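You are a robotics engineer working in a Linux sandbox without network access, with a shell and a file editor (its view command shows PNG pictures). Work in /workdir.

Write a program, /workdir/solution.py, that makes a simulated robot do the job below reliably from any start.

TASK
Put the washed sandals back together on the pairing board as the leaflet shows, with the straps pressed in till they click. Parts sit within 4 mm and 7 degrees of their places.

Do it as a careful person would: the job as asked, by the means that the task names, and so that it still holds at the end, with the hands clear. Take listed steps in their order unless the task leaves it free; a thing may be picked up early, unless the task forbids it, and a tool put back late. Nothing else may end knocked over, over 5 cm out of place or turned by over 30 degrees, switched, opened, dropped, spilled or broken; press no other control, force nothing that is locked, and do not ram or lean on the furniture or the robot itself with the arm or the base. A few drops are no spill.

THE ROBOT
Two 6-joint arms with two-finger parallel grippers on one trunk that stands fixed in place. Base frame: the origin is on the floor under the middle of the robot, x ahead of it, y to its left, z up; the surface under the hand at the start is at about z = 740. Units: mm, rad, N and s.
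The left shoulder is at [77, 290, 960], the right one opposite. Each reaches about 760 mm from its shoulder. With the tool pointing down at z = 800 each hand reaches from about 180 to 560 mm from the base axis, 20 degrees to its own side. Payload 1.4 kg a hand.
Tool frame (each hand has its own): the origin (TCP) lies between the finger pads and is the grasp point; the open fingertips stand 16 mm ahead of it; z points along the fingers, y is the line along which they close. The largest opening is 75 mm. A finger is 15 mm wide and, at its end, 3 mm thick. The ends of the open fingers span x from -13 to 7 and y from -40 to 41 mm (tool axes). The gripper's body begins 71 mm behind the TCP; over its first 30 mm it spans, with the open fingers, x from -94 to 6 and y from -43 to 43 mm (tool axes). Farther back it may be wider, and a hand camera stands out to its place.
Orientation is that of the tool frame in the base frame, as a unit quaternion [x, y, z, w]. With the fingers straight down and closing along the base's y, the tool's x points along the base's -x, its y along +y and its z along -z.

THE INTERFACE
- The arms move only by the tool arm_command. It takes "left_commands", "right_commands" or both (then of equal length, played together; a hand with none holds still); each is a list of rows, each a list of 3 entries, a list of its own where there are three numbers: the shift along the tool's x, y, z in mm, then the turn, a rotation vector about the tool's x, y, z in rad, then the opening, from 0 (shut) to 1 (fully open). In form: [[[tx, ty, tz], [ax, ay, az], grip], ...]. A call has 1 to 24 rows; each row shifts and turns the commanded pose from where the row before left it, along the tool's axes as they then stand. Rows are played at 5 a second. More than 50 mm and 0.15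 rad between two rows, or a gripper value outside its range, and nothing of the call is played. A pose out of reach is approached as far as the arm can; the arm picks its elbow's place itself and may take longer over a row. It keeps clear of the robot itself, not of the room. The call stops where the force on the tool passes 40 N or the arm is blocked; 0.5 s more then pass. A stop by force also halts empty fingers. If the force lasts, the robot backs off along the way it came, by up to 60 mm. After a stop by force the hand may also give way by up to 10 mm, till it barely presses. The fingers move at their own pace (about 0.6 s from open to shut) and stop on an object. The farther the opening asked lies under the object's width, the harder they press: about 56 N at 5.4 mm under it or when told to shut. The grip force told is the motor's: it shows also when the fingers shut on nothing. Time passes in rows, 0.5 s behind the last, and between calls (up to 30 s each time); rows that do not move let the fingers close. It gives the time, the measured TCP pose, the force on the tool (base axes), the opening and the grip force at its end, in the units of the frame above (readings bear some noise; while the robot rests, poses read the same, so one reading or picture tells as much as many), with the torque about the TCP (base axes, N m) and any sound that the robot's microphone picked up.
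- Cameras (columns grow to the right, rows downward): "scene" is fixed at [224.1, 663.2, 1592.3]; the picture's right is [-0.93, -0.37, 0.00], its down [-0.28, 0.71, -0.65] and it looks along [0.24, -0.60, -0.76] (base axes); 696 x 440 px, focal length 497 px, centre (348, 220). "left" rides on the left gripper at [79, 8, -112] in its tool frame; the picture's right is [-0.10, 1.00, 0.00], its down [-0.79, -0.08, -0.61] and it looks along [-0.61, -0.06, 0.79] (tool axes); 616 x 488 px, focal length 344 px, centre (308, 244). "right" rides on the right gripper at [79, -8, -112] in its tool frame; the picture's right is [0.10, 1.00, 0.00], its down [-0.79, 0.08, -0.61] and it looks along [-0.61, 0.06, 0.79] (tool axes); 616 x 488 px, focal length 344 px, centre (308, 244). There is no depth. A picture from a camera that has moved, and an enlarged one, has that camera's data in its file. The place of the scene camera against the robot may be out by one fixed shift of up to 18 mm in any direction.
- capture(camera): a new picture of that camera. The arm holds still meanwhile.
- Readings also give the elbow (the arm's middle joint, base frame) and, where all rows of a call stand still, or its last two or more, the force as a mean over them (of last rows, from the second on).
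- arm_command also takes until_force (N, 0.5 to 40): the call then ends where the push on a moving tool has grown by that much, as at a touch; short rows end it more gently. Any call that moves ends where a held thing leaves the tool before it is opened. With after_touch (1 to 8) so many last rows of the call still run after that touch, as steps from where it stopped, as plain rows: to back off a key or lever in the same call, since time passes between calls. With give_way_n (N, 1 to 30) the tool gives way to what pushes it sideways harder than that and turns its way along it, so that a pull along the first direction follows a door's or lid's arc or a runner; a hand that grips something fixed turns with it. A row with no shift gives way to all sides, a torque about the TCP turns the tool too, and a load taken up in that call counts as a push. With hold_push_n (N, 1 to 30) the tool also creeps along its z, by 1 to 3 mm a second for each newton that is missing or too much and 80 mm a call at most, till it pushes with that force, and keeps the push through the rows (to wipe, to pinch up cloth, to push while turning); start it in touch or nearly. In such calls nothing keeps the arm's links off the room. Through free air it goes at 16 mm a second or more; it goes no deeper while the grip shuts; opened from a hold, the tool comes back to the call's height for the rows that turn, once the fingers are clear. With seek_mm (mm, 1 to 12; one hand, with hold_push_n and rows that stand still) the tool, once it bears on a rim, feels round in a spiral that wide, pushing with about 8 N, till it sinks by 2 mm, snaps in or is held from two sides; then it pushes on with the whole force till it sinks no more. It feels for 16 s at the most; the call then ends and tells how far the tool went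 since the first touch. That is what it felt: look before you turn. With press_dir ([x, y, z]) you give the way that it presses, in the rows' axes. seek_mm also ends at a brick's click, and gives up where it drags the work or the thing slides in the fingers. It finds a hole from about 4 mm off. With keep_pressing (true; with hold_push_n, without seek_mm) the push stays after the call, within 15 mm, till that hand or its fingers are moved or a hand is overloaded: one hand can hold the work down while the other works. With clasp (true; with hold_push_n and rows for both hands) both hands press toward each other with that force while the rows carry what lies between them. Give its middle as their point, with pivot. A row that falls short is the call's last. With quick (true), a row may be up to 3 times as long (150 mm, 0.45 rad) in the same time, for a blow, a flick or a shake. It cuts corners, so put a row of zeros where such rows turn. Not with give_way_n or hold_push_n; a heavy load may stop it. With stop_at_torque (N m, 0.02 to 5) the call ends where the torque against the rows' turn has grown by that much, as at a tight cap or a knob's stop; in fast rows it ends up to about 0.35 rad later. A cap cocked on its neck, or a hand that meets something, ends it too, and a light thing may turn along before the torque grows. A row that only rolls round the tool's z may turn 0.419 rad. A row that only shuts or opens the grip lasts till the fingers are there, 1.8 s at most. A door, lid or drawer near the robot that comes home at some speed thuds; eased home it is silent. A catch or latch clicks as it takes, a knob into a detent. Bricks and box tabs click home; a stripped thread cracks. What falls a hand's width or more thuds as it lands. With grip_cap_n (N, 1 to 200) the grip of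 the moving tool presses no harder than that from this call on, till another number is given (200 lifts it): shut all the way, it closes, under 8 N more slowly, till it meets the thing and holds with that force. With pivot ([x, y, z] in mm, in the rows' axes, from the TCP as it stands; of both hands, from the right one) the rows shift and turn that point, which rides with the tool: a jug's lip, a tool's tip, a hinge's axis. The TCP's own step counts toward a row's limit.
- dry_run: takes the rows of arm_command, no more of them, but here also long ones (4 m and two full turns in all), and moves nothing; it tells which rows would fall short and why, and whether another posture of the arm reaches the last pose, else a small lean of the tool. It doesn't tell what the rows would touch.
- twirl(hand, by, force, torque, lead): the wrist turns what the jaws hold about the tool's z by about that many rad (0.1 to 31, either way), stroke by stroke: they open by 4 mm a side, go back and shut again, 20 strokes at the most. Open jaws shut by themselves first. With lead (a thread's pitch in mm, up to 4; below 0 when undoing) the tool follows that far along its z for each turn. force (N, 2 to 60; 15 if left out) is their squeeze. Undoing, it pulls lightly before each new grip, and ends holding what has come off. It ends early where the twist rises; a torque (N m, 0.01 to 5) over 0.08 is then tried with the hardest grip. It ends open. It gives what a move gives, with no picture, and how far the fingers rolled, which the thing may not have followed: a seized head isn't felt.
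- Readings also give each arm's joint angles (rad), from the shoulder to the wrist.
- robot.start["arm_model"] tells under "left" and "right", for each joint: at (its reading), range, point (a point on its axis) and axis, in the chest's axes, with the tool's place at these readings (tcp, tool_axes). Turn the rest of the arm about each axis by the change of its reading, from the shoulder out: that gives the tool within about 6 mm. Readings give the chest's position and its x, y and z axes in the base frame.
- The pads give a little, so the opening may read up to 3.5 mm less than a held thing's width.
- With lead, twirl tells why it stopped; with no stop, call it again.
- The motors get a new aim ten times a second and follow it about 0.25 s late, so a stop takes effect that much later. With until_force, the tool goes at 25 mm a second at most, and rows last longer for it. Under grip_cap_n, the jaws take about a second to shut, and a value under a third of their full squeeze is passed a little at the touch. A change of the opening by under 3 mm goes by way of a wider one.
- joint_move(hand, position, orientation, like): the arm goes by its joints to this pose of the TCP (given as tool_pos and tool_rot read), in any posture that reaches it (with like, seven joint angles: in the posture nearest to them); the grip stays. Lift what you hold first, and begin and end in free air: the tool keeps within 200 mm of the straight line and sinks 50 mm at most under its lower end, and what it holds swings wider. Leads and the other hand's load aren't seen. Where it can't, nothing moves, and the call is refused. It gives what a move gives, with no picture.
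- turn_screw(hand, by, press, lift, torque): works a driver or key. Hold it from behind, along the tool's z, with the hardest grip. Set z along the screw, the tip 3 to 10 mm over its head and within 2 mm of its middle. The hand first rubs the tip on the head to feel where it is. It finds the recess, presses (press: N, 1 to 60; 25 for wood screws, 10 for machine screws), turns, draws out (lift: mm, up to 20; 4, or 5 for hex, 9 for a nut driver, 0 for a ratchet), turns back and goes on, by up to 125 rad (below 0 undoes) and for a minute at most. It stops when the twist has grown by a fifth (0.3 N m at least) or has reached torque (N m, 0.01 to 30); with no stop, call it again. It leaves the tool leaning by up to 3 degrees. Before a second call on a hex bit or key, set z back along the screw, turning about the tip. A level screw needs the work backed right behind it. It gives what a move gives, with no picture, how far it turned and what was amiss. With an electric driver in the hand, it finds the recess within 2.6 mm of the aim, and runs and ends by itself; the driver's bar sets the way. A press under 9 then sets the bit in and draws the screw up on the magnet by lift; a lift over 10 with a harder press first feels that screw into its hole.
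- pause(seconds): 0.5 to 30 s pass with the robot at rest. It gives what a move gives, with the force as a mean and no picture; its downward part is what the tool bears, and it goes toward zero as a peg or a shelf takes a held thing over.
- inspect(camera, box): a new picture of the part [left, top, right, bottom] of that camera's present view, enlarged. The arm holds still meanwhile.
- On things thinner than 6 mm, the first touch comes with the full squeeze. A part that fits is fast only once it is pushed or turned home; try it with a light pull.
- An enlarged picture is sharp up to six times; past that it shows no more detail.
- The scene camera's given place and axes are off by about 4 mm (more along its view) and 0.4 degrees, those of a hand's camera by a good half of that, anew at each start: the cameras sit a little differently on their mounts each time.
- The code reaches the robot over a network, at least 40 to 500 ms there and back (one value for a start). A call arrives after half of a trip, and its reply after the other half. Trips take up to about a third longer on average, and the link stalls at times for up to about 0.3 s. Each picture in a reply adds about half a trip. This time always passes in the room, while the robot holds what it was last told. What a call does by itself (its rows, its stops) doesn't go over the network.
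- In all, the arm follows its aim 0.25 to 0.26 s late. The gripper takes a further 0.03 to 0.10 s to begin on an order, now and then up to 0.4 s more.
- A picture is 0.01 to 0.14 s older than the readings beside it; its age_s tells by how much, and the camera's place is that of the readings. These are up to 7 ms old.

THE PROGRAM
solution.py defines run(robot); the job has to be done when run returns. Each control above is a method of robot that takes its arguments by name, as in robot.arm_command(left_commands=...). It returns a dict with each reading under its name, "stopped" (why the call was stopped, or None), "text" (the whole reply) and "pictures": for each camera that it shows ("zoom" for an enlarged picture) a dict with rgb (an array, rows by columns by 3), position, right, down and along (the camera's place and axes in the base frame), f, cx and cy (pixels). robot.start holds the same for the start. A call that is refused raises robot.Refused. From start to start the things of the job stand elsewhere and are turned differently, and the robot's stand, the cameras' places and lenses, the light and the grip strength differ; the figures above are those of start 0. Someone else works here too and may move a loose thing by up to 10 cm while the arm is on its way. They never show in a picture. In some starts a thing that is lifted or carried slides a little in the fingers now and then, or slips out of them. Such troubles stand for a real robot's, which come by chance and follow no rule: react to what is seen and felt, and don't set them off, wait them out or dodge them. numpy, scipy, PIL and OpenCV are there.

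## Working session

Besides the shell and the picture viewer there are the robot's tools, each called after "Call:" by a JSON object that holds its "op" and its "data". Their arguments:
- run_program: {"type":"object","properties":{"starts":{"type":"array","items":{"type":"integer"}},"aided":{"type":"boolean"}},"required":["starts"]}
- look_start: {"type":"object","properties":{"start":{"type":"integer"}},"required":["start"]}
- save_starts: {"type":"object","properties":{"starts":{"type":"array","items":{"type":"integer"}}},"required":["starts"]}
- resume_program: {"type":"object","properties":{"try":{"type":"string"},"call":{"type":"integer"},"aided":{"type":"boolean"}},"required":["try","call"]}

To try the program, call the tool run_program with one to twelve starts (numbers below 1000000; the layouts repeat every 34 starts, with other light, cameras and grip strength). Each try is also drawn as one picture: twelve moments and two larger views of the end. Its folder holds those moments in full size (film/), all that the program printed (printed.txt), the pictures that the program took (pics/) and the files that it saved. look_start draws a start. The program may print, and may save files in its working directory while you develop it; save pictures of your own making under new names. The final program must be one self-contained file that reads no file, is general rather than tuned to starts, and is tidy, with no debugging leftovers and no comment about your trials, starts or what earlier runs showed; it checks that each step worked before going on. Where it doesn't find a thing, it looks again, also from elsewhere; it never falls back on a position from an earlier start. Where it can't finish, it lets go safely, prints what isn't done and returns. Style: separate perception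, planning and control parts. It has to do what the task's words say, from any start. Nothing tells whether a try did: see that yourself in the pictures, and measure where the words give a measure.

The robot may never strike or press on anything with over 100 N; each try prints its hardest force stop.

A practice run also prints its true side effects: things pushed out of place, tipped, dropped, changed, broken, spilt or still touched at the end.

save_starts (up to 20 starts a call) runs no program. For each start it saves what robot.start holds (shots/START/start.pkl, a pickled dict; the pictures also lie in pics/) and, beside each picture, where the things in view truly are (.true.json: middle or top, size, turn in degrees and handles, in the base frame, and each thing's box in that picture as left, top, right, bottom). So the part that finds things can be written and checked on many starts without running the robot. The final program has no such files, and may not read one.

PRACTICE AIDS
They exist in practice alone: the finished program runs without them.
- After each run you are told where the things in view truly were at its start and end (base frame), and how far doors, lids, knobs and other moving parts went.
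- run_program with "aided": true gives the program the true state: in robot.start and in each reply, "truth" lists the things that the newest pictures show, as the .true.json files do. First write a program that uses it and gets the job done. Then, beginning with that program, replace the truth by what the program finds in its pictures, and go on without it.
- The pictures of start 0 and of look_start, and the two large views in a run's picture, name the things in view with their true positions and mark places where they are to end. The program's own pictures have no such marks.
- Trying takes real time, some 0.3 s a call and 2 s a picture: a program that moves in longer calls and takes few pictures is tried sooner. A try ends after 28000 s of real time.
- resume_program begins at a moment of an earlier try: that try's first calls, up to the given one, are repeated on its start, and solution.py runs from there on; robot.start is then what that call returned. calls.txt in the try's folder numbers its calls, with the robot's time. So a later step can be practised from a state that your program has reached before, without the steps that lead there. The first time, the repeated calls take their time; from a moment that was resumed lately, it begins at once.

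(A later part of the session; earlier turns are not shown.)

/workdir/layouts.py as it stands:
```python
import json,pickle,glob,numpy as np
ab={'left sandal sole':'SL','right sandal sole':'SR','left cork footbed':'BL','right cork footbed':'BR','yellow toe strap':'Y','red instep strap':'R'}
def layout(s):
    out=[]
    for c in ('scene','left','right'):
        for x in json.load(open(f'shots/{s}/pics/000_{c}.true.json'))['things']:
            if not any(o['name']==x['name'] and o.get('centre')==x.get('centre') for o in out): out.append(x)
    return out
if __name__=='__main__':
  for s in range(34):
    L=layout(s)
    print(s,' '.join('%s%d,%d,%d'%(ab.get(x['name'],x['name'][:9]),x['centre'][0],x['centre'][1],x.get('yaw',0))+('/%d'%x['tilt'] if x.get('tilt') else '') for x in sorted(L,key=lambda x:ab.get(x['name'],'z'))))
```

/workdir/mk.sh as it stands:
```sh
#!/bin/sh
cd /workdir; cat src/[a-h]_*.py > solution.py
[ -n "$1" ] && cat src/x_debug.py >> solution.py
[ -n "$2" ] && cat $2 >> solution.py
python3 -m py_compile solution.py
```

View /workdir/tmp/a.png

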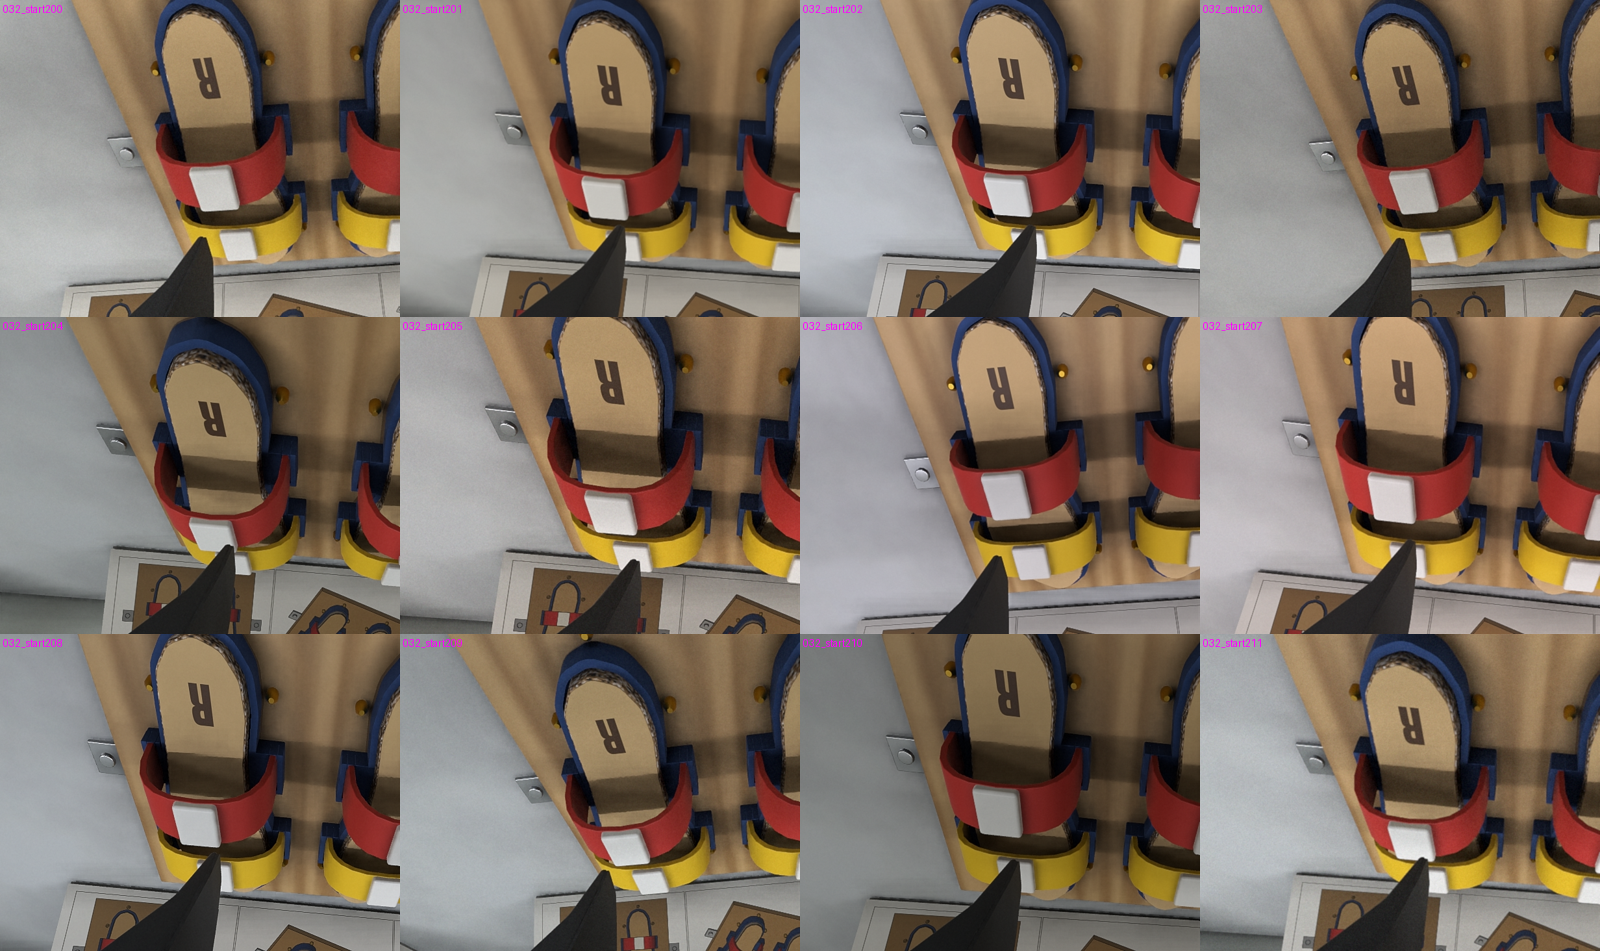

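```bash
cd /workdir && cat > tmp/callpics.py <<'E'
import glob,sys
from PIL import Image,ImageDraw
d='runs/'+sys.argv[1].replace('_','_start');ns=[int(a) for a in sys.argv[2:]]
calls=[int(l.split()[0]) for l in open(d+'/calls.txt') if l.split()[3] in('capture','inspect')]
fs=sorted([f for f in glob.glob(d+'/pics/*.png') if '/000_' not in f],key=lambda f:int(f.split('/')[-1].split('_')[0]))
print(len(calls),len(fs))
W,H=520,412
out=Image.new('RGB',(W*3,H*((len(ns)+2)//3)))
for i,n in enumerate(ns):
    f=fs[calls.index(n)]
    im=Image.open(f).convert('RGB').resize((W,H));ImageDraw.Draw(im).text((3,3),str(n),fill=(255,0,255));out.paste(im,(i%3*W,i//3*H))
out.save('tmp/a.png')
E
python3 tmp/callpics.py 032_200 145 147 150 164 238 250
```

```text
160 160
```

View /workdir/tmp/a.png

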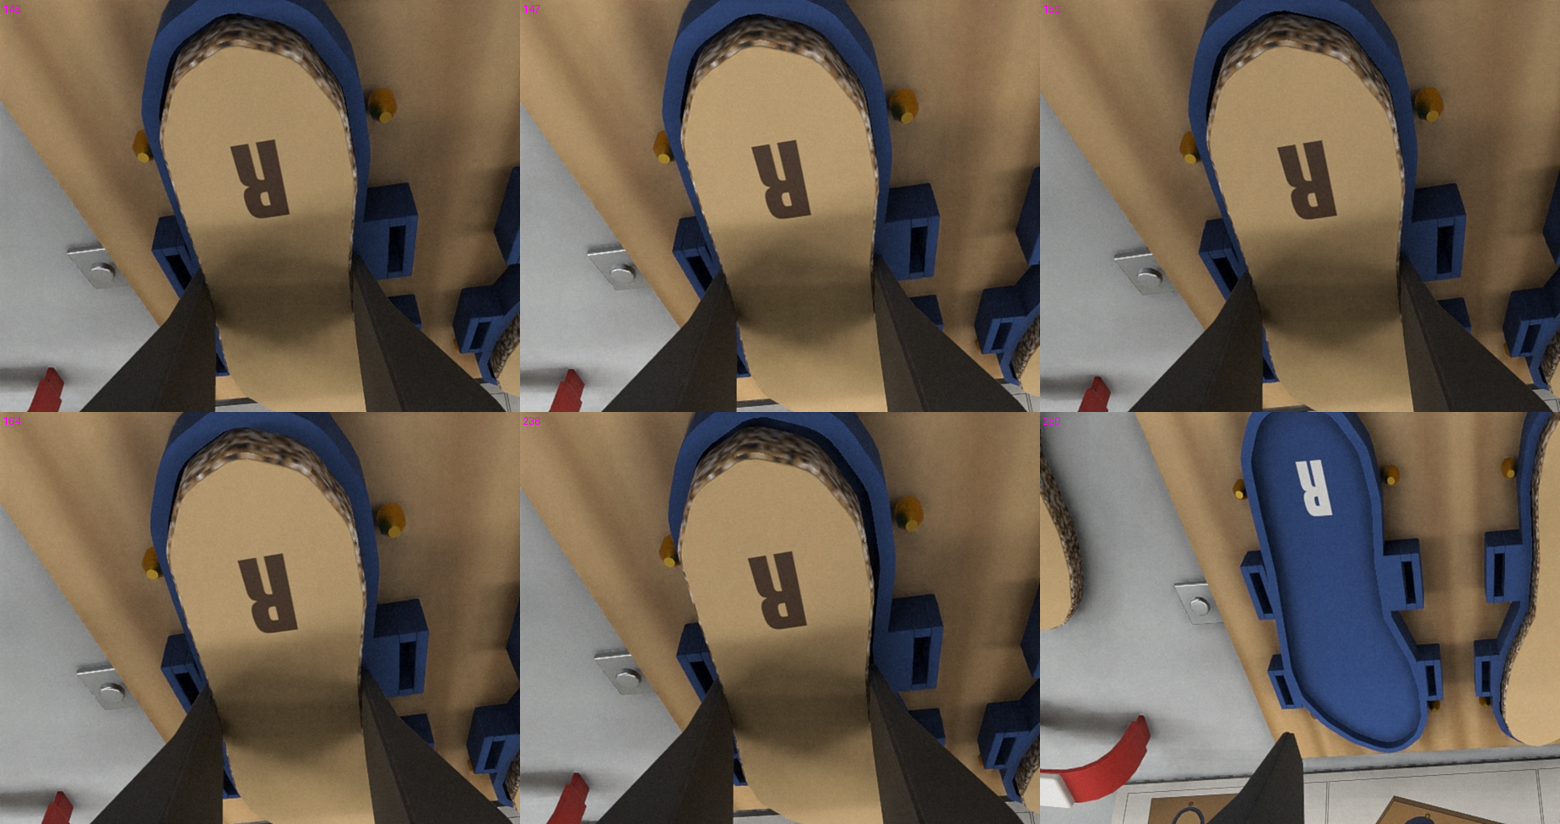

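```bash
cd /workdir && ./mk.sh dbg && cat ins.py | head -40; cat tr.py | head -30
```

```text
import sys,re
r,s=sys.argv[1].split('_');L=open(f'runs/{r}_start{s}/log.txt').read().split('\n');on=0;out=''
for l in L:
    if ' PICK ' in l: on=l.split()[2]==sys.argv[2] and 'final 1' in l
    if not on: continue
    if 'PICK' in l or 'in hand' in l or 'SLID' in l: print(re.sub(' +',' ',l)[:90])
    elif re.search('dip_in|pressed_in' if len(sys.argv)<4 else 'line_up|dip_in|pressed_in',l): print(re.sub(' +',' ',l[5:]))
import pickle,sys
from layouts import ab
T=pickle.load(open(sys.argv[1]+'/dbg.pkl','rb'))[2];last={}
for n,t in T.items():
    for x in (t['things'] if isinstance(t,dict) else t) or []:
        k=ab.get(x['name'],x['name'])
        if k in sys.argv[2].split(','):
            v=(x.get('centre'),x.get('yaw'))
            if last.get(k)!=v: print('p%d'%n,k,*v,end=' | ');last[k]=v
```

Call:
{"op": "run_program", "data": {"starts": [200,204,209], "aided": true}}

```text
start 200: the program ran to its end; ended at 542 s after 277 calls; force stops 0; side effects: none; picture: runs/033_start200/film.png
truly, at the start (base frame, mm): left sandal sole middle [437.0, 316.0, 748.0], turned 10.0 degrees; left cork footbed middle [497.0, -305.0, 747.0], turned 87.0 degrees; right sandal sole middle [425.0, -126.0, 748.0], turned -13.0 degrees; right cork footbed middle [691.0, 407.0, 747.0], turned -179.0 degrees; yellow toe strap middle [364.0, 450.0, 764.0], turned -120.0 degrees; red instep strap middle [499.0, 563.0, 772.0], turned 153.0 degrees; yellow toe strap middle [345.0, 49.0, 764.0], turned 10.0 degrees; red instep strap middle [586.0, -146.0, 772.0], turned -14.0 degrees; steel sieve middle [395.0, -535.0, 748.0], turned -90.0 degrees; red drain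 bung middle [492.0, -535.0, 760.0], turned -90.0 degrees; wooden draining board middle [540.0, -535.0, 748.0], turned -90.0 degrees; blue roller brush middle [573.0, -535.0, 771.0], turned -90.0 degrees; red scrap tray middle [490.0, 750.0, 752.0], turned -90.0 degrees; leaflet middle [718.0, -540.0, 883.0], turned -90.0 degrees
truly, at the end (base frame, mm): left sandal sole middle [508.0, 157.0, 760.0], turned 0.0 degrees; left cork footbed middle [508.0, 158.0, 769.0], turned 0.0 degrees; right sandal sole middle [508.0, 42.0, 760.0], turned 0.0 degrees; right cork footbed middle [508.0, 42.0, 769.0], turned 0.0 degrees; yellow toe strap middle [549.0, 157.0, 782.0], turned 0.0 degrees; red instep strap middle [490.0, 157.0, 790.0], turned 0.0 degrees; yellow toe strap middle [549.0, 42.0, 782.0], turned 0.0 degrees; red instep strap middle [490.0, 42.0, 790.0], turned 0.0 degrees; steel sieve middle [395.0, -535.0, 748.0], turned -90.0 degrees; red drain bung middle [492.0, -535.0, 760.0], turned -90.0 degrees; wooden draining board middle [540.0, -535.0, 748.0], turned -90.0 degrees; blue roller brush middle [573.0, -535.0, 771.0], turned -90.0 degrees; red scrap tray middle [490.0, 750.0, 752.0], turned -90.0 degrees
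Both sandals are together.

start 204: the program ran to its end; ended at 583 s after 282 calls; force stops 0; side effects: none; picture: runs/033_start204/film.png
truly, at the start (base frame, mm): left sandal sole middle [432.0, 232.0, 748.0], turned 174.0 degrees; left cork footbed middle [493.0, -397.0, 747.0], turned -46.0 degrees; right sandal sole middle [542.0, -225.0, 748.0], turned 178.0 degrees; right cork footbed middle [485.0, 338.0, 747.0], turned 0.0 degrees; yellow toe strap middle [374.0, 106.0, 764.0], turned 4.0 degrees; red instep strap middle [535.0, 434.0, 772.0], turned -102.0 degrees; yellow toe strap middle [396.0, -42.0, 764.0], turned -131.0 degrees; red instep strap middle [641.0, -433.0, 772.0], turned 150.0 degrees
truly, at the end (base frame, mm): left sandal sole middle [558.0, 58.0, 760.0], turned 0.0 degrees; left cork footbed middle [558.0, 58.0, 769.0], turned 1.0 degrees; right sandal sole middle [559.0, -58.0, 760.0], turned 0.0 degrees; right cork footbed middle [560.0, -58.0, 769.0], turned 0.0 degrees; yellow toe strap middle [599.0, 58.0, 782.0], turned 0.0 degrees; red instep strap middle [540.0, 58.0, 790.0], turned -179.0 degrees; yellow toe strap middle [600.0, -58.0, 782.0], turned 1.0 degrees; red instep strap middle [541.0, -58.0, 790.0], turned 180.0 degrees; steel sieve middle [445.0, -635.0, 748.0], turned -90.0 degrees; red drain bung middle [542.0, -635.0, 760.0], turned -90.0 degrees; red scrap tray middle [540.0, 650.0, 752.0], turned -90.0 degrees; wooden draining board middle [590.0, -635.0, 748.0], turned -90.0 degrees; blue roller brush middle [623.0, -635.0, 771.0], turned -90.0 degrees
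Both sandals are together.

start 209: the program ran to its end; ended at 788 s after 405 calls; force stops 0; side effects: none; picture: runs/033_start209/film.png
truly, at the start (base frame, mm): left sandal sole middle [531.0, 239.0, 748.0], turned -6.0 degrees; left cork footbed middle [541.0, -352.0, 747.0], turned 165.0 degrees; right sandal sole middle [560.0, -209.0, 748.0], turned 6.0 degrees; right cork footbed middle [570.0, 452.0, 747.0], turned -130.0 degrees; yellow toe strap middle [418.0, 97.0, 764.0], turned -1.0 degrees; red instep strap middle [754.0, 377.0, 772.0], turned 142.0 degrees; yellow toe strap middle [415.0, -12.0, 765.0], turned -22.0 degrees; red instep strap middle [766.0, -285.0, 772.0], turned 129.0 degrees; steel sieve middle [445.0, -635.0, 748.0], turned -90.0 degrees; red drain bung middle [542.0, -635.0, 760.0], turned -90.0 degrees; red scrap tray middle [540.0, 650.0, 752.0], turned -90.0 degrees
truly, at the end (base frame, mm): left sandal sole middle [556.0, 59.0, 760.0], turned -1.0 degrees; left cork footbed middle [556.0, 58.0, 769.0], turned -1.0 degrees; right sandal sole middle [558.0, -58.0, 760.0], turned 0.0 degrees; right cork footbed middle [558.0, -58.0, 769.0], turned 0.0 degrees; yellow toe strap middle [597.0, 58.0, 782.0], turned -1.0 degrees; red instep strap middle [538.0, 59.0, 790.0], turned -1.0 degrees; yellow toe strap middle [599.0, -58.0, 782.0], turned 0.0 degrees; red instep strap middle [540.0, -58.0, 790.0], turned 179.0 degrees; steel sieve middle [445.0, -635.0, 748.0], turned -90.0 degrees; red drain bung middle [542.0, -635.0, 760.0], turned -90.0 degrees; red scrap tray middle [540.0, 650.0, 752.0], turned -90.0 degrees; wooden draining board middle [590.0, -635.0, 748.0], turned -90.0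 degrees; blue roller brush middle [623.0, -635.0, 771.0], turned -90.0 degrees
left footbed: it is not between the fingers
Both sandals are together.
```

```bash
cd /workdir && ./L 033_start209 1 | grep -v found | cut -c1-150; grep -E "sits [SB]" runs/033_start209/log.txt; python3 tr.py runs/033_start209 SL; echo;  python3 tr.py runs/033_start209 BL; echo; python3 ins.py 033_200 BR
```

```text
== runs/033_start209
  47 PICK SL left cost 0.2 final 1 at -50 lean 15 cant 0 tw 0 from 530,238,-6 to 559,57,0
  62   in hand [ 2.   0.2 -0.6  0.  -0.2 -0. ] width 54.1 reaches 0
  91 PUT_IN SL True ssDsD [-0.9 -0.   0.8 -0.1 -0.1  0.1]
  91 PICK SR right cost 0.2 final 1 at -51 lean 20 cant 0 tw 0 from 559,-210,6 to 556,-58,0
 107   in hand [-2.3  0.2  0.6  0.   0.4 -0. ] width 53.9 reaches 0
 134 PUT_IN SR True sssD [-0.6  0.5  1.5 -0.   0.2  0. ]
 134 PICK BL right cost 6.8 final 0 at -16 lean 15 cant 0 tw 0 from 543,-350,166 to 509,-256,-75
 143 MISHAP p29 it is not between the fingers
 152 PICK BL right cost 7.0 final 0 at -15 lean 20 cant 0 tw 0 from 567,-407,171 to 399,-168,-75
 166   in hand [ 0.1  0.   1.9 -0.   0.  -0. ] width 46.0 reaches 1
 195 PICK BL left cost 0.6 final 1 at -21 lean 25 cant 0 tw 0 from 403,-168,-75 to 556,62,1
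 218   in hand [-0.4 -0.  -0.5 -0.   0.1 -0. ] width 46.2 reaches 1
 247 PUT_IN BL True sssDPD [-1.2 -0.1  0.5 -0.2  0.2  0.1]
 247 PICK BR left cost 7.1 final 0 at -15 lean 25 cant 0 tw 0 from 565,457,-130 to 509,317,-75
 264   in hand [-0.7  0.   1.9  0.   0.2  0. ] width 46.0 reaches 1
 289 PICK BR left cost 1.5 final 1 at -41 lean 35 cant 0 tw 0 from 508,318,-75 to 557,-53,1
 305   in hand [-1.4  0.1 -1.1 -0.  -0.1 -0. ] width 44.0 reaches 1
 335 PUT_IN BR True ssDPD [-1.   0.6  0.1  0.2  0.2 -0. ]
 356 PICK Y2 left cost 2.2 final 1 at -0 lean 35 cant 10 tw 0 from 415,99,0 to 595,63,1
 379   in hand [-0.   2.2  0.  -0.3 -0.  -0. ] width 27.3 reaches 0
 403 TOLD left None ['heard: snap']
 404   centred [-1.6  0.1  1.3 -0.  -0.  -0.1]
 410 PUT_IN Y2 True ssDbPP/ [ 0.  0. -0. -0.  0.  0.]
 423 PICK Y1 right cost 2.6 final 1 at 0 lean 37 cant -24 tw 0 from 418,-18,158 to 596,-52,-179
 439   in hand [-0.  -0.2 -0.1  0.2  0.  -0.1] width 27.5 reaches 1
 458 TOLD right None ['heard: snap']
 459   centred [0.5 1.4 1.7 0.  0.3 0. ]
 466 PUT_IN Y1 True sDbP/ [-0.  0.  0. -0.  0.  0.]
 466 PICK R1 left cost 11.6 final 0 at -0 lean 56 cant -22 tw 0 from 748,386,143 to 486,186,30
 487   in hand [-0.6  1.2 -1.4 -0.1  0.   0. ] width 27.3 reaches 0
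 489   SLID p93 load R1 0.99/82 [ 3.4 -0.7 -0.3 -1.1 -3.6 -0.2] 
 520 PICK R1 left cost 0.8 final 1 at -0 lean 21 cant 5 tw 0 from 485,182,30 to 536,64,1
 540   in hand [-0.3 -1.7  3.1  0.2  0.   0. ] width 27.3 reaches 0
 543   SLID p99 load R1 0.98/58 [ 3.6  0.7  0.5 -0.  -3.7 -0.7] 
 561 TOLD left None ['heard: snap']
 562   centred [-1.6  0.4  0.8 -0.2 -0.2  0. ]
 568 PUT_IN R1 True ssDbP/ [ 0.  0.  0. -0. -0. -0.]
 581 PICK R2 right cost 14.4 final 0 at -0 lean 63 cant -22 tw 0 from 770,-279,130 to 508,-166,90
 599   in hand [ 0.9 -2.4  2.3 -0.2 -0.   0.1] width 27.5 reaches 1
 619 PICK R2 right cost 1.0 final 1 at 0 lean 35 cant -5 tw 0 from 511,-163,91 to 539,-54,-179
 634   in hand [-0.2  1.7 -2.1  0.3  0.  -0. ] width 27.3 reaches 1
 724 TOLD right None ['heard: snap']
 726   centred [ 0.2 -0.6  0.7  0.2 -0.1  0.1]
 746   SITS NOT SL [-3.5  0.5  1.4  0.  -0.1 -0.8]
 758 CHECK views 5 empty []
 758 PUT_IN R2 True sssDsDssDbPPPbPPPbPPPsssDsssDbP/ [ 0.2 -0.1  0.   0.2  0.2 -1. ]
 770   SITS NOT SL [-3.4  0.3  1.5  0.2 -0.1 -0.8]
 783 CHECK views 5 empty []
 788 END pics 148 real 518 cpu 67
  91     sits SL [-0.9 -0.   0.8 -0.1 -0.1  0.1]
 134     sits SR [-0.6  0.5  1.5 -0.   0.2  0. ]
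 247     sits BL [-1.2 -0.1  0.5 -0.2  0.2  0.1]
 335     sits BR [-1.   0.6  0.1  0.2  0.2 -0. ]
 410     sits SL [-1.7  0.9  0.9  0.  -0.2 -0.2]
 466     sits SR [-0.7 -0.2  0.6  0.1  0.2  0.2]
 568     sits SL [-2.8  0.5  0.7 -0.5 -0.1 -0.7]
 746     sits BL [-1.1 -0.4  0.2 -0.8  0.6  0.3]
 746     sits SR [-1.1  0.7  1.5 -0.2 -0.1 -0.2]
 746     sits BR [-1.3  0.6 -0.4  0.9  0.6  0. ]
 758     sits SL [-2.4 -0.3  1.4  0.4  0.  -0.9]
 770     sits BL [-1.3 -0.4  0.  -1.2  0.7  0.3]
 770     sits SR [-1.4  0.7  1.6 -0.2 -0.1 -0.2]
 770     sits BR [-1.8  0.7 -0.4  1.5  1.  -0.1]
 783     sits SL [-2.5 -0.3  1.4  0.4 -0.  -0.9]
p1 SL [531.0, 239.0, 748.0] -6.0 | p9 SL [527.0, 239.0, 785.0] -7.0 | p10 SL [557.0, 60.0, 792.0] 0.0 | p11 SL [561.0, 57.0, 772.0] 0.0 | p12 SL [562.0, 57.0, 771.0] 0.0 | p13 SL [560.0, 57.0, 765.0] 0.0 | p14 SL [560.0, 57.0, 768.0] 0.0 | p15 SL [558.0, 58.0, 762.0] 0.0 | p16 SL [558.0, 58.0, 760.0] 0.0 | p77 SL [558.0, 58.0, 761.0] 0.0 | p78 SL [558.0, 58.0, 760.0] 0.0 | p105 SL [556.0, 59.0, 760.0] -1.0 | 
p1 BL [541.0, -352.0, 747.0] 165.0 | p29 BL [564.0, -408.0, 747.0] 170.0 | p30 BL [564.0, -410.0, 747.0] 171.0 | p34 BL [558.0, -409.0, 785.0] 171.0 | p35 BL [405.0, -169.0, 783.0] -76.0 | p36 BL [402.0, -169.0, 747.0] -76.0 | p41 BL [402.0, -172.0, 788.0] -76.0 | p42 BL [555.0, 58.0, 802.0] 0.0 | p43 BL [558.0, 62.0, 777.0] 1.0 | p44 BL [557.0, 59.0, 776.0] 0.0 | p45 BL [562.0, 57.0, 783.0] 0.0 | p46 BL [558.0, 58.0, 771.0] 0.0 | p47 BL [558.0, 58.0, 770.0] 0.0 | p48 BL [558.0, 58.0, 769.0] 0.0 | p76 BL [557.0, 58.0, 769.0] 0.0 | p77 BL [558.0, 58.0, 770.0] 0.0 | p78 BL [558.0, 58.0, 769.0] 0.0 | p105 BL [556.0, 58.0, 769.0] -1.0 | 
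 260 PICK BR left cost 0.4 final 1 at -20 lean 15 cant 0 tw 0 from 512,335,105 to 491,28,-
 275 in hand [-0.8 0.1 -0.9 0. 0.1 -0. ] width 46.2 reaches 0
 p53 dip_in [-0.3 0.1 2.3 0.2 -0.9 0.1] feet 1.0..3.8
 p54 pressed_in [-0.5 0.2 1.5 0.3 -0.4 0.1] feet 0.8..2.2
```

```bash
cd /workdir && awk '$1>552 && $1<570' runs/033_start209/moves.txt | cut -c1-170; cat src/g_arm.py
```

```text
556.1 l             dip_in>line_up>swoop [-11  55 -58  20  13 -11] xyz [540.9  50.7 832.6] d [  0.3  -4.2 -12.9] F [0 1 1] elb 0.67 room 0.42 sag [ -5   7 -14   6   2  -6
558.0 l           press_strap>dip_in>dip [-10  51 -58  28  13 -11] xyz [539.4  51.3 819.2] d [ -1.1  -3.4 -10.9] F [-2  2  0] elb 0.75 room 0.48 sag [ -5   7 -14   6   2 
559.8 l       bring_home>bring_to>follow [-10  40 -41 -11 -13  11] xyz [540.4  50.3 819.5] d [  4.  -10.   -8.4] F [1 0 1] elb 0.75 room 0.50 sag [ -5   7 -14   6   2  -6
561.2 l _home>press_till_click>push_down [-10  63 -30   6  -6  10] xyz [539.7  50.5 817.4] d [ -5.3  -4.2 -24.5] F [-4  2  4] elb 0.78 room 0.51 sag [ -5   7 -14   6   2 
562.4 l ssed_home>press_till_click>relax [ -6  15 -23  10   1  -6] xyz [540.   51.  819.3] d [-0.4 -3.4 -1.7] F [ 7 -3  3] elb 0.79 room 0.51 sag [ -5   7 -14   6   2  -6
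563.9 l            put_in>withdraw>relax [ -5  14 -28  14   2  -6] xyz [539.4  51.2 819.4] d [ 0.4 -3.   0.1] F [1 0 2] elb 0.80 room 0.51 sag [ -5   7 -14   6   2  -6]
565.1 l      put_in>withdraw>set_fingers [ -5  14 -28  15   3  -5] xyz [539.5  50.9 819.4] d [ 0.4 -2.8  0.1] F [0 0 0] elb 0.81 room 0.52 sag [ -5   7 -14   6   2  -6]
567.7 l             withdraw>move>follow [ -4 -18 -23  19 -12  -5] xyz [530.2  54.7 866.5] d [ 0.2 -5.  15.3] F [ 3 -1  0] elb 0.86 room 0.52 sag [ -5   7 -14   6   2  -6
568.7 l      put_in>withdraw>set_fingers [ -4 -18 -22  18 -12  -5] xyz [530.   54.8 866.6] d [ 0.3 -5.1 15.2] F [ 4 -1  0] elb 0.92 room 0.52 sag [ -5   8 -19   6   2  -6
# ======================================================================================
# Control: one soft arm. Each joint trails its aim by its friction, so the aims lead by
# that much; how much is learnt from every move.
# ======================================================================================

STIFFNESS = np.array([80.0, 80.0, 80.0, 10.0, 10.0, 10.0]) * 1000
JOINT_LEVERS = np.array([480.0, 480.0, 350.0, 270.0, 250.0, 250.0])
SHOULDER = np.eye(6)[1]
# The way each joint last moves in a swoop, and how far it comes.
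SWOOP_SENSE = np.array([-1.0, 1.0, 1.0, -1.0, 1.0, -1.0])
SWOOP_RUN = np.array([0.018, 0.042, 0.036, 0.03, 0.028, 0.028])


class Mishap(Exception):
    """Something went otherwise than planned; the step begins again from a new look."""


def paced(corners, pace):
    """Joint angles row by row through these corners, at up to `pace` mm a row, easing in and out."""
    corners = np.array(corners)
    marks = np.concatenate([[0], np.cumsum(np.abs(np.diff(corners, axis=0) * JOINT_LEVERS).max(1) + 1e-6)])
    left, step = [0.0], 2.0
    while left[-1] + step < marks[-1]:
        left.append(left[-1] + step)
        step = min(pace, 1.7 * step, 8.0 + 0.45 * (marks[-1] - left[-1]))
    return np.column_stack([np.interp(marks[-1] - np.array(left[::-1]), marks, column) for column in corners.T])


class Arm:
    def __init__(self, robot, world, hand, on_stop):
        self.robot, self.world, self.hand, self.on_stop = robot, world, hand, on_stop
        self.drag, self.sag = np.array([6.0, 22.0, 20.0, 14.0, 10.0, 9.0]) / 1000, np.zeros(6)
        self.swoop_lag = None
        self.take(robot.start)
        self.aim, self.grip = self.joints, min(1.0, self.opening / FULL_OPENING)

    def take(self, reply):
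        """Keep a reply's readings. The tool's place is read more finely than the joints and sharpens them."""
        joints = joints_from_reading(self.hand, reply[self.hand + "_joint angles"])
        moves = jacobian(self.hand, joints)[:3]
        gap = reply[self.hand + "_tool_pos"] - tool_pose(self.hand, joints)[:3, 3]
        self.joints = joints + moves.T @ np.linalg.solve(moves @ moves.T + 200.0 ** 2 * np.eye(3), gap)
        self.opening, self.reply = reply[self.hand + "_gripper_width"], reply
        self.world.note_reading(self.hand, self.joints, self.opening)
        for sound in re.findall("snap|pop", self.told("heard:")):
            self.world.note_catch(self.hand, sound == "snap")

    def told(self, words):
        """The lines of the last reply that hold these words."""
        return " ".join(line for line in self.reply.get("text", "").splitlines() if words in line)

    def reset_aim(self):
        """Make the aim known again, at the place where the arm is."""
        T = tool_pose(self.hand, self.joints)
        self.aim = self.joints
        try:
            self.take(self.robot.joint_move(hand=self.hand, position=T[:3, 3].tolist(),
                                            orientation=Rotation.from_matrix(T[:3, :3]).as_quat().tolist(),
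                                            like=list(self.reply[self.hand + "_joint angles"])))
        except self.robot.Refused:
            pass

    def play(self, aims):
        """Send these aims, a row each or more."""
        rows = []
        for aim in aims:
            whole = inv(tool_pose(self.hand, self.aim)) @ tool_pose(self.hand, aim)
            parts = 1 + int(max(norm(whole[:3, 3]) / 46, norm(turn_of(whole)) / 0.14))
            poses = [tool_pose(self.hand, q) for q in np.linspace(self.aim, aim, parts + 1)]
            steps = [inv(a) @ b for a, b in zip(poses, poses[1:])]
            rows += [[step[:3, 3].tolist(), turn_of(step).tolist(), self.grip] for step in steps]
            self.aim = aim
        for first in range(0, len(rows), 24):
            try:
                self.take(self.robot.arm_command(**{self.hand + "_commands": rows[first:first + 24]}))
                trouble = self.reply["stopped"] or self.told("out of reach")
            except self.robot.Refused as refusal:
                trouble = str(refusal)
            if trouble:
                self.on_stop()
                raise Mishap(f"the {self.hand} arm did not get there: {trouble}")

    def follow(self, path, still=5):
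        """Make the readings follow a path, row by row, and come to rest."""
        aims, last, sense, run = [self.aim], self.joints, np.zeros(6), np.zeros(6)
        for joints in path:
            step = joints - last
            moving = (np.abs(step) > 0.001) | (step * sense > 0)
            run = np.where(moving, np.abs(step) + run * (step * sense > 0), run)
            sense, last = np.where(moving, np.sign(step), sense), np.where(moving, joints, last)
            aims.append(np.where(moving, joints + self.sag + sense * self.drag, aims[-1]).clip(JOINT_LOW, JOINT_HIGH))
        self.play(aims[1:] + aims[-1:] * still)
        return sense * (run > 0.012)

    def move(self, *corners, pace=40.0, still=4):
        """Go through free air, and learn from what is left over at the end."""
        self.learn(self.follow(paced((self.joints,) + corners, pace), still))
        self.swoop_lag = None

    def learn(self, sense):
        surprise = np.clip(self.aim - self.joints - self.sag - sense * self.drag, -0.02, 0.02) * np.abs(sense)
        self.sag += 0.25 * surprise
        self.drag = np.clip(self.drag + 0.2 * sense * surprise, 0, 0.05)

    def swoop(self, goal):
        """Lift the hand and bring it to these joints, the shoulder last.

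        The joints stick and jump in small moves, but this one gesture leaves them short by the same amount each
        time, so that it can be allowed for.
        """
        first = self.swoop_lag is None
        lag = self.sag + SWOOP_SENSE * self.drag if first else self.swoop_lag
        aim, back = goal + lag, -SWOOP_SENSE * (SWOOP_RUN + 2 * self.drag)
        up, aside = back * SHOULDER, back * (1 - SHOULDER)
        lifted = self.aim + SHOULDER * np.minimum(aim + up - self.aim, 0)
        rows = 2 + int(np.abs((aim + back - lifted) * JOINT_LEVERS).max() / 25)
        aims = [(self.aim + lifted) / 2, *np.linspace(lifted, aim + back, rows + 1)]
        aims += [aim + up + share * aside for share in (1, 0.5, 0.17, 0, 0)]
        aims += [aim + share * up for share in (0.5, 0.3, 0.15, 0, 0, 0)]
        self.play(np.clip(aims, JOINT_LOW, JOINT_HIGH))
        self.swoop_lag = lag + (1.0 if first else 0.6) * (self.aim - self.joints - lag)

    def dip(self, turn):
        """After a swoop, go on down by the shoulder alone."""
        self.play([self.aim + share * turn * SHOULDER for share in (0.4, 0.7, 1, 1, 1)])

    def push_down(self, force):
        """Push down so many newtons harder, with each joint bearing its share, so that none gives way."""
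        lead = -force * jacobian(self.hand, self.joints)[2] / STIFFNESS
        self.play([self.aim + share * lead for share in (0.5, 1, 1, 1)])

    def relax(self):
        self.play(np.linspace(self.aim, self.joints + self.sag, 4)[1:])

    def set_fingers(self, opening, rows=1):
        self.grip = float(np.clip(opening / FULL_OPENING, 0, 1))
        self.play([self.aim] * rows)
```

```bash
cd /workdir && python3 ins.py 033_209 R2; awk '$1>660 && $1<726' runs/033_start209/moves.txt | cut -c1-150
```

```text
 619 PICK R2 right cost 1.0 final 1 at 0 lean 35 cant -5 tw 0 from 511,-163,91 to 539,-54,
 634 in hand [-0.2 1.7 -2.1 0.3 0. -0. ] width 27.3 reaches 1
 p122 dip_in [0.9 0.4 9.2 0. 0.2 0.2] feet 9.1..9.2
 p124 dip_in [-0.2 0.6 8.7 0.4 0.2 0.2] feet 8.4..9.0
 p127 dip_in [0.7 1.2 8.4 0. 0. 0.2] feet 8.4..8.4
 p131 dip_in [ 0.5 -0.6 8.7 0.5 -0.2 0. ] feet 8.3..9.0
 p135 dip_in [-0.5 0.4 8.3 0.1 0.3 0.3] feet 8.1..8.4
661.4 r             dip_in>line_up>swoop [ -7  15  10  -3  16 -15] xyz [541.7 -60.2 828.1] d [-2.7 -2.7 -9.6] F [-2 -1  1] elb 1.05 room 0.69 sag [-2 
663.5 r           press_strap>dip_in>dip [ -4  25  10  -3   8 -10] xyz [541.8 -60.4 827.6] d [ -4.4  -3.1 -15.4] F [-2  0  2] elb 1.12 room 0.76 sag [
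667.4 r             dip_in>line_up>swoop [ -6  19   4  -4  15 -16] xyz [541.4 -60.3 831.1] d [-1.6 -1.8 -9.9] F [-3 -1  1] elb 1.05 room 0.69 sag [-2 
671.2 r             dip_in>line_up>swoop [ -6   7  17 -12  15 -13] xyz [542.5 -59.5 829.4] d [-2.  -2.  -7.2] F [-3  0  0] elb 1.05 room 0.70 sag [-2 
673.0 r           press_strap>dip_in>dip [ -6  20  12  -6  15 -10] xyz [542.3 -59.7 827.5] d [ -3.6  -2.5 -12.7] F [-3 -1  1] elb 1.12 room 0.76 sag [
674.9 r       bring_home>bring_to>follow [ -4  28  27 -39 -16   2] xyz [542.8 -59.8 826.9] d [ -0.6  -5.4 -20.8] F [ 0 -1  6] elb 1.13 room 0.79 sag [
676.3 r _home>press_till_click>push_down [  1  54  30   0 -48  -3] xyz [542.7 -60.  825.1] d [-12.9 -13.1 -38.5] F [ 0 -1 10] elb 1.14 room 0.78 sag [
677.7 r _home>press_till_click>push_down [  1  74  37  23 -62  -6] xyz [542.6 -60.1 824.2] d [-22.5 -19.3 -51.4] F [ 0 -2 13] elb 1.16 room 0.76 sag [
679.1 r _home>press_till_click>push_down [  0  92  49  41 -77  -7] xyz [542.2 -60.  823.6] d [-32.4 -25.9 -64.1] F [-3 -2 14] elb 1.17 room 0.75 sag [
680.2 r ssed_home>press_till_click>relax [-2 -6  6 -2 -6 -4] xyz [543.1 -58.2 826.7] d [ 0.6 -1.8  1. ] F [-1 -2  3] elb 1.13 room 0.76 sag [-2 -9  4 
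681.8 r       bring_home>bring_to>follow [ -5  21  35 -33   0 -34] xyz [543.4 -60.8 824.9] d [ -3.   -4.5 -19.4] F [2 0 6] elb 1.16 room 0.82 sag [-2 
683.2 r _home>press_till_click>push_down [ -1  46  44  -3 -34 -29] xyz [542.8 -61.4 823.4] d [-14.9 -12.1 -37.7] F [ 0 -1  9] elb 1.19 room 0.82 sag [
684.6 r _home>press_till_click>push_down [  3  66  45  25 -63 -27] xyz [542.3 -61.7 822. ] d [-24.1 -18.3 -50.4] F [ 0 -2 13] elb 1.20 room 0.80 sag [
686.0 r _home>press_till_click>push_down [  5  85  52  45 -83 -24] xyz [541.9 -62.4 820.9] d [-33.8 -24.3 -62.8] F [ 0 -1 13] elb 1.21 room 0.78 sag [
687.2 r ssed_home>press_till_click>relax [ 2 -6  6 -1 -9 -5] xyz [543.5 -62.  824. ] d [-0.2 -0.5  1. ] F [0 0 3] elb 1.17 room 0.80 sag [-2 -9  4 -4 
688.8 r       bring_home>bring_to>follow [  8  36 -12  15 -28 -18] xyz [542.4 -53.7 828.2] d [ -3.8  -2.  -16.7] F [-6 -4  3] elb 1.06 room 0.73 sag [
690.2 r _home>press_till_click>push_down [  8  61   1  37 -38 -12] xyz [542.  -54.5 827.1] d [-15.5  -9.2 -34.9] F [-1 -1  6] elb 1.07 room 0.70 sag [
691.6 r _home>press_till_click>push_down [  7  76  21  48 -50 -11] xyz [542.  -54.4 826.6] d [-25.  -15.5 -48. ] F [-3 -3  9] elb 1.08 room 0.68 sag [
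693.0 r _home>press_till_click>push_down [  7  85  49  50 -61  -8] xyz [542.2 -54.4 825.8] d [-35.  -21.9 -60.3] F [-5 -3 12] elb 1.09 room 0.67 sag [
694.2 r ssed_home>press_till_click>relax [ 0 -6  6  0 -5 -4] xyz [543.6 -53.2 828.7] d [-0.  -1.2  1.2] F [1 0 4] elb 1.05 room 0.69 sag [-2 -9  4 -4 
697.7 r             dip_in>line_up>swoop [ -6  19  14  -8  15 -16] xyz [540.6 -59.8 833.9] d [ -3.4  -2.7 -13. ] F [0 1 2] elb 1.05 room 0.70 sag [-2 
701.8 r             dip_in>line_up>swoop [-10   6  20 -12  19 -15] xyz [542.4 -60.3 829.9] d [-2.1 -3.4 -7.7] F [-1  0  0] elb 1.05 room 0.69 sag [-2 
705.6 r             dip_in>line_up>swoop [ -9  16  16  -5  17 -17] xyz [545.3 -60.4 838.5] d [ -3.6  -3.6 -11.9] F [1 0 1] elb 1.05 room 0.69 sag [-2 
707.5 r           press_strap>dip_in>dip [ -8  26  16  -5  13 -14] xyz [542.7 -61.3 827.7] d [ -5.2  -4.2 -17.1] F [0 1 2] elb 1.12 room 0.76 sag [-2 
711.5 r             dip_in>line_up>swoop [-11  18  16  -2  17 -21] xyz [544.5 -58.4 834.6] d [ -3.7  -4.9 -12.8] F [0 1 2] elb 1.03 room 0.67 sag [-2 
715.6 r             dip_in>line_up>swoop [ -7  20   9  -3  16 -16] xyz [543.7 -61.6 832.6] d [ -3.1  -2.5 -11.9] F [0 0 1] elb 1.02 room 0.67 sag [-2 
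719.7 r             dip_in>line_up>swoop [ -9  19  11  -6  19 -16] xyz [543.4 -60.  833. ] d [ -2.5  -3.2 -11.7] F [1 0 2] elb 1.02 room 0.67 sag [-2 
721.7 r           press_strap>dip_in>dip [ -8  27  13  -6  14 -14] xyz [542.6 -60.3 827.7] d [ -4.4  -4.  -17.1] F [-3 -2  2] elb 1.09 room 0.73 sag [
723.5 r       bring_home>bring_to>follow [  4  25  31 -45 -16   1] xyz [541.7 -57.3 827.1] d [ -1.9  -1.5 -20.7] F [ 0 -1  5] elb 1.10 room 0.76 sag [
724.9 r _home>press_till_click>push_down [  3  35  38  -3 -33  -2] xyz [541.1 -57.  817. ] d [-13.2  -9.8 -29.9] F [ 1 -1  6] elb 1.12 room 0.76 sag [
```

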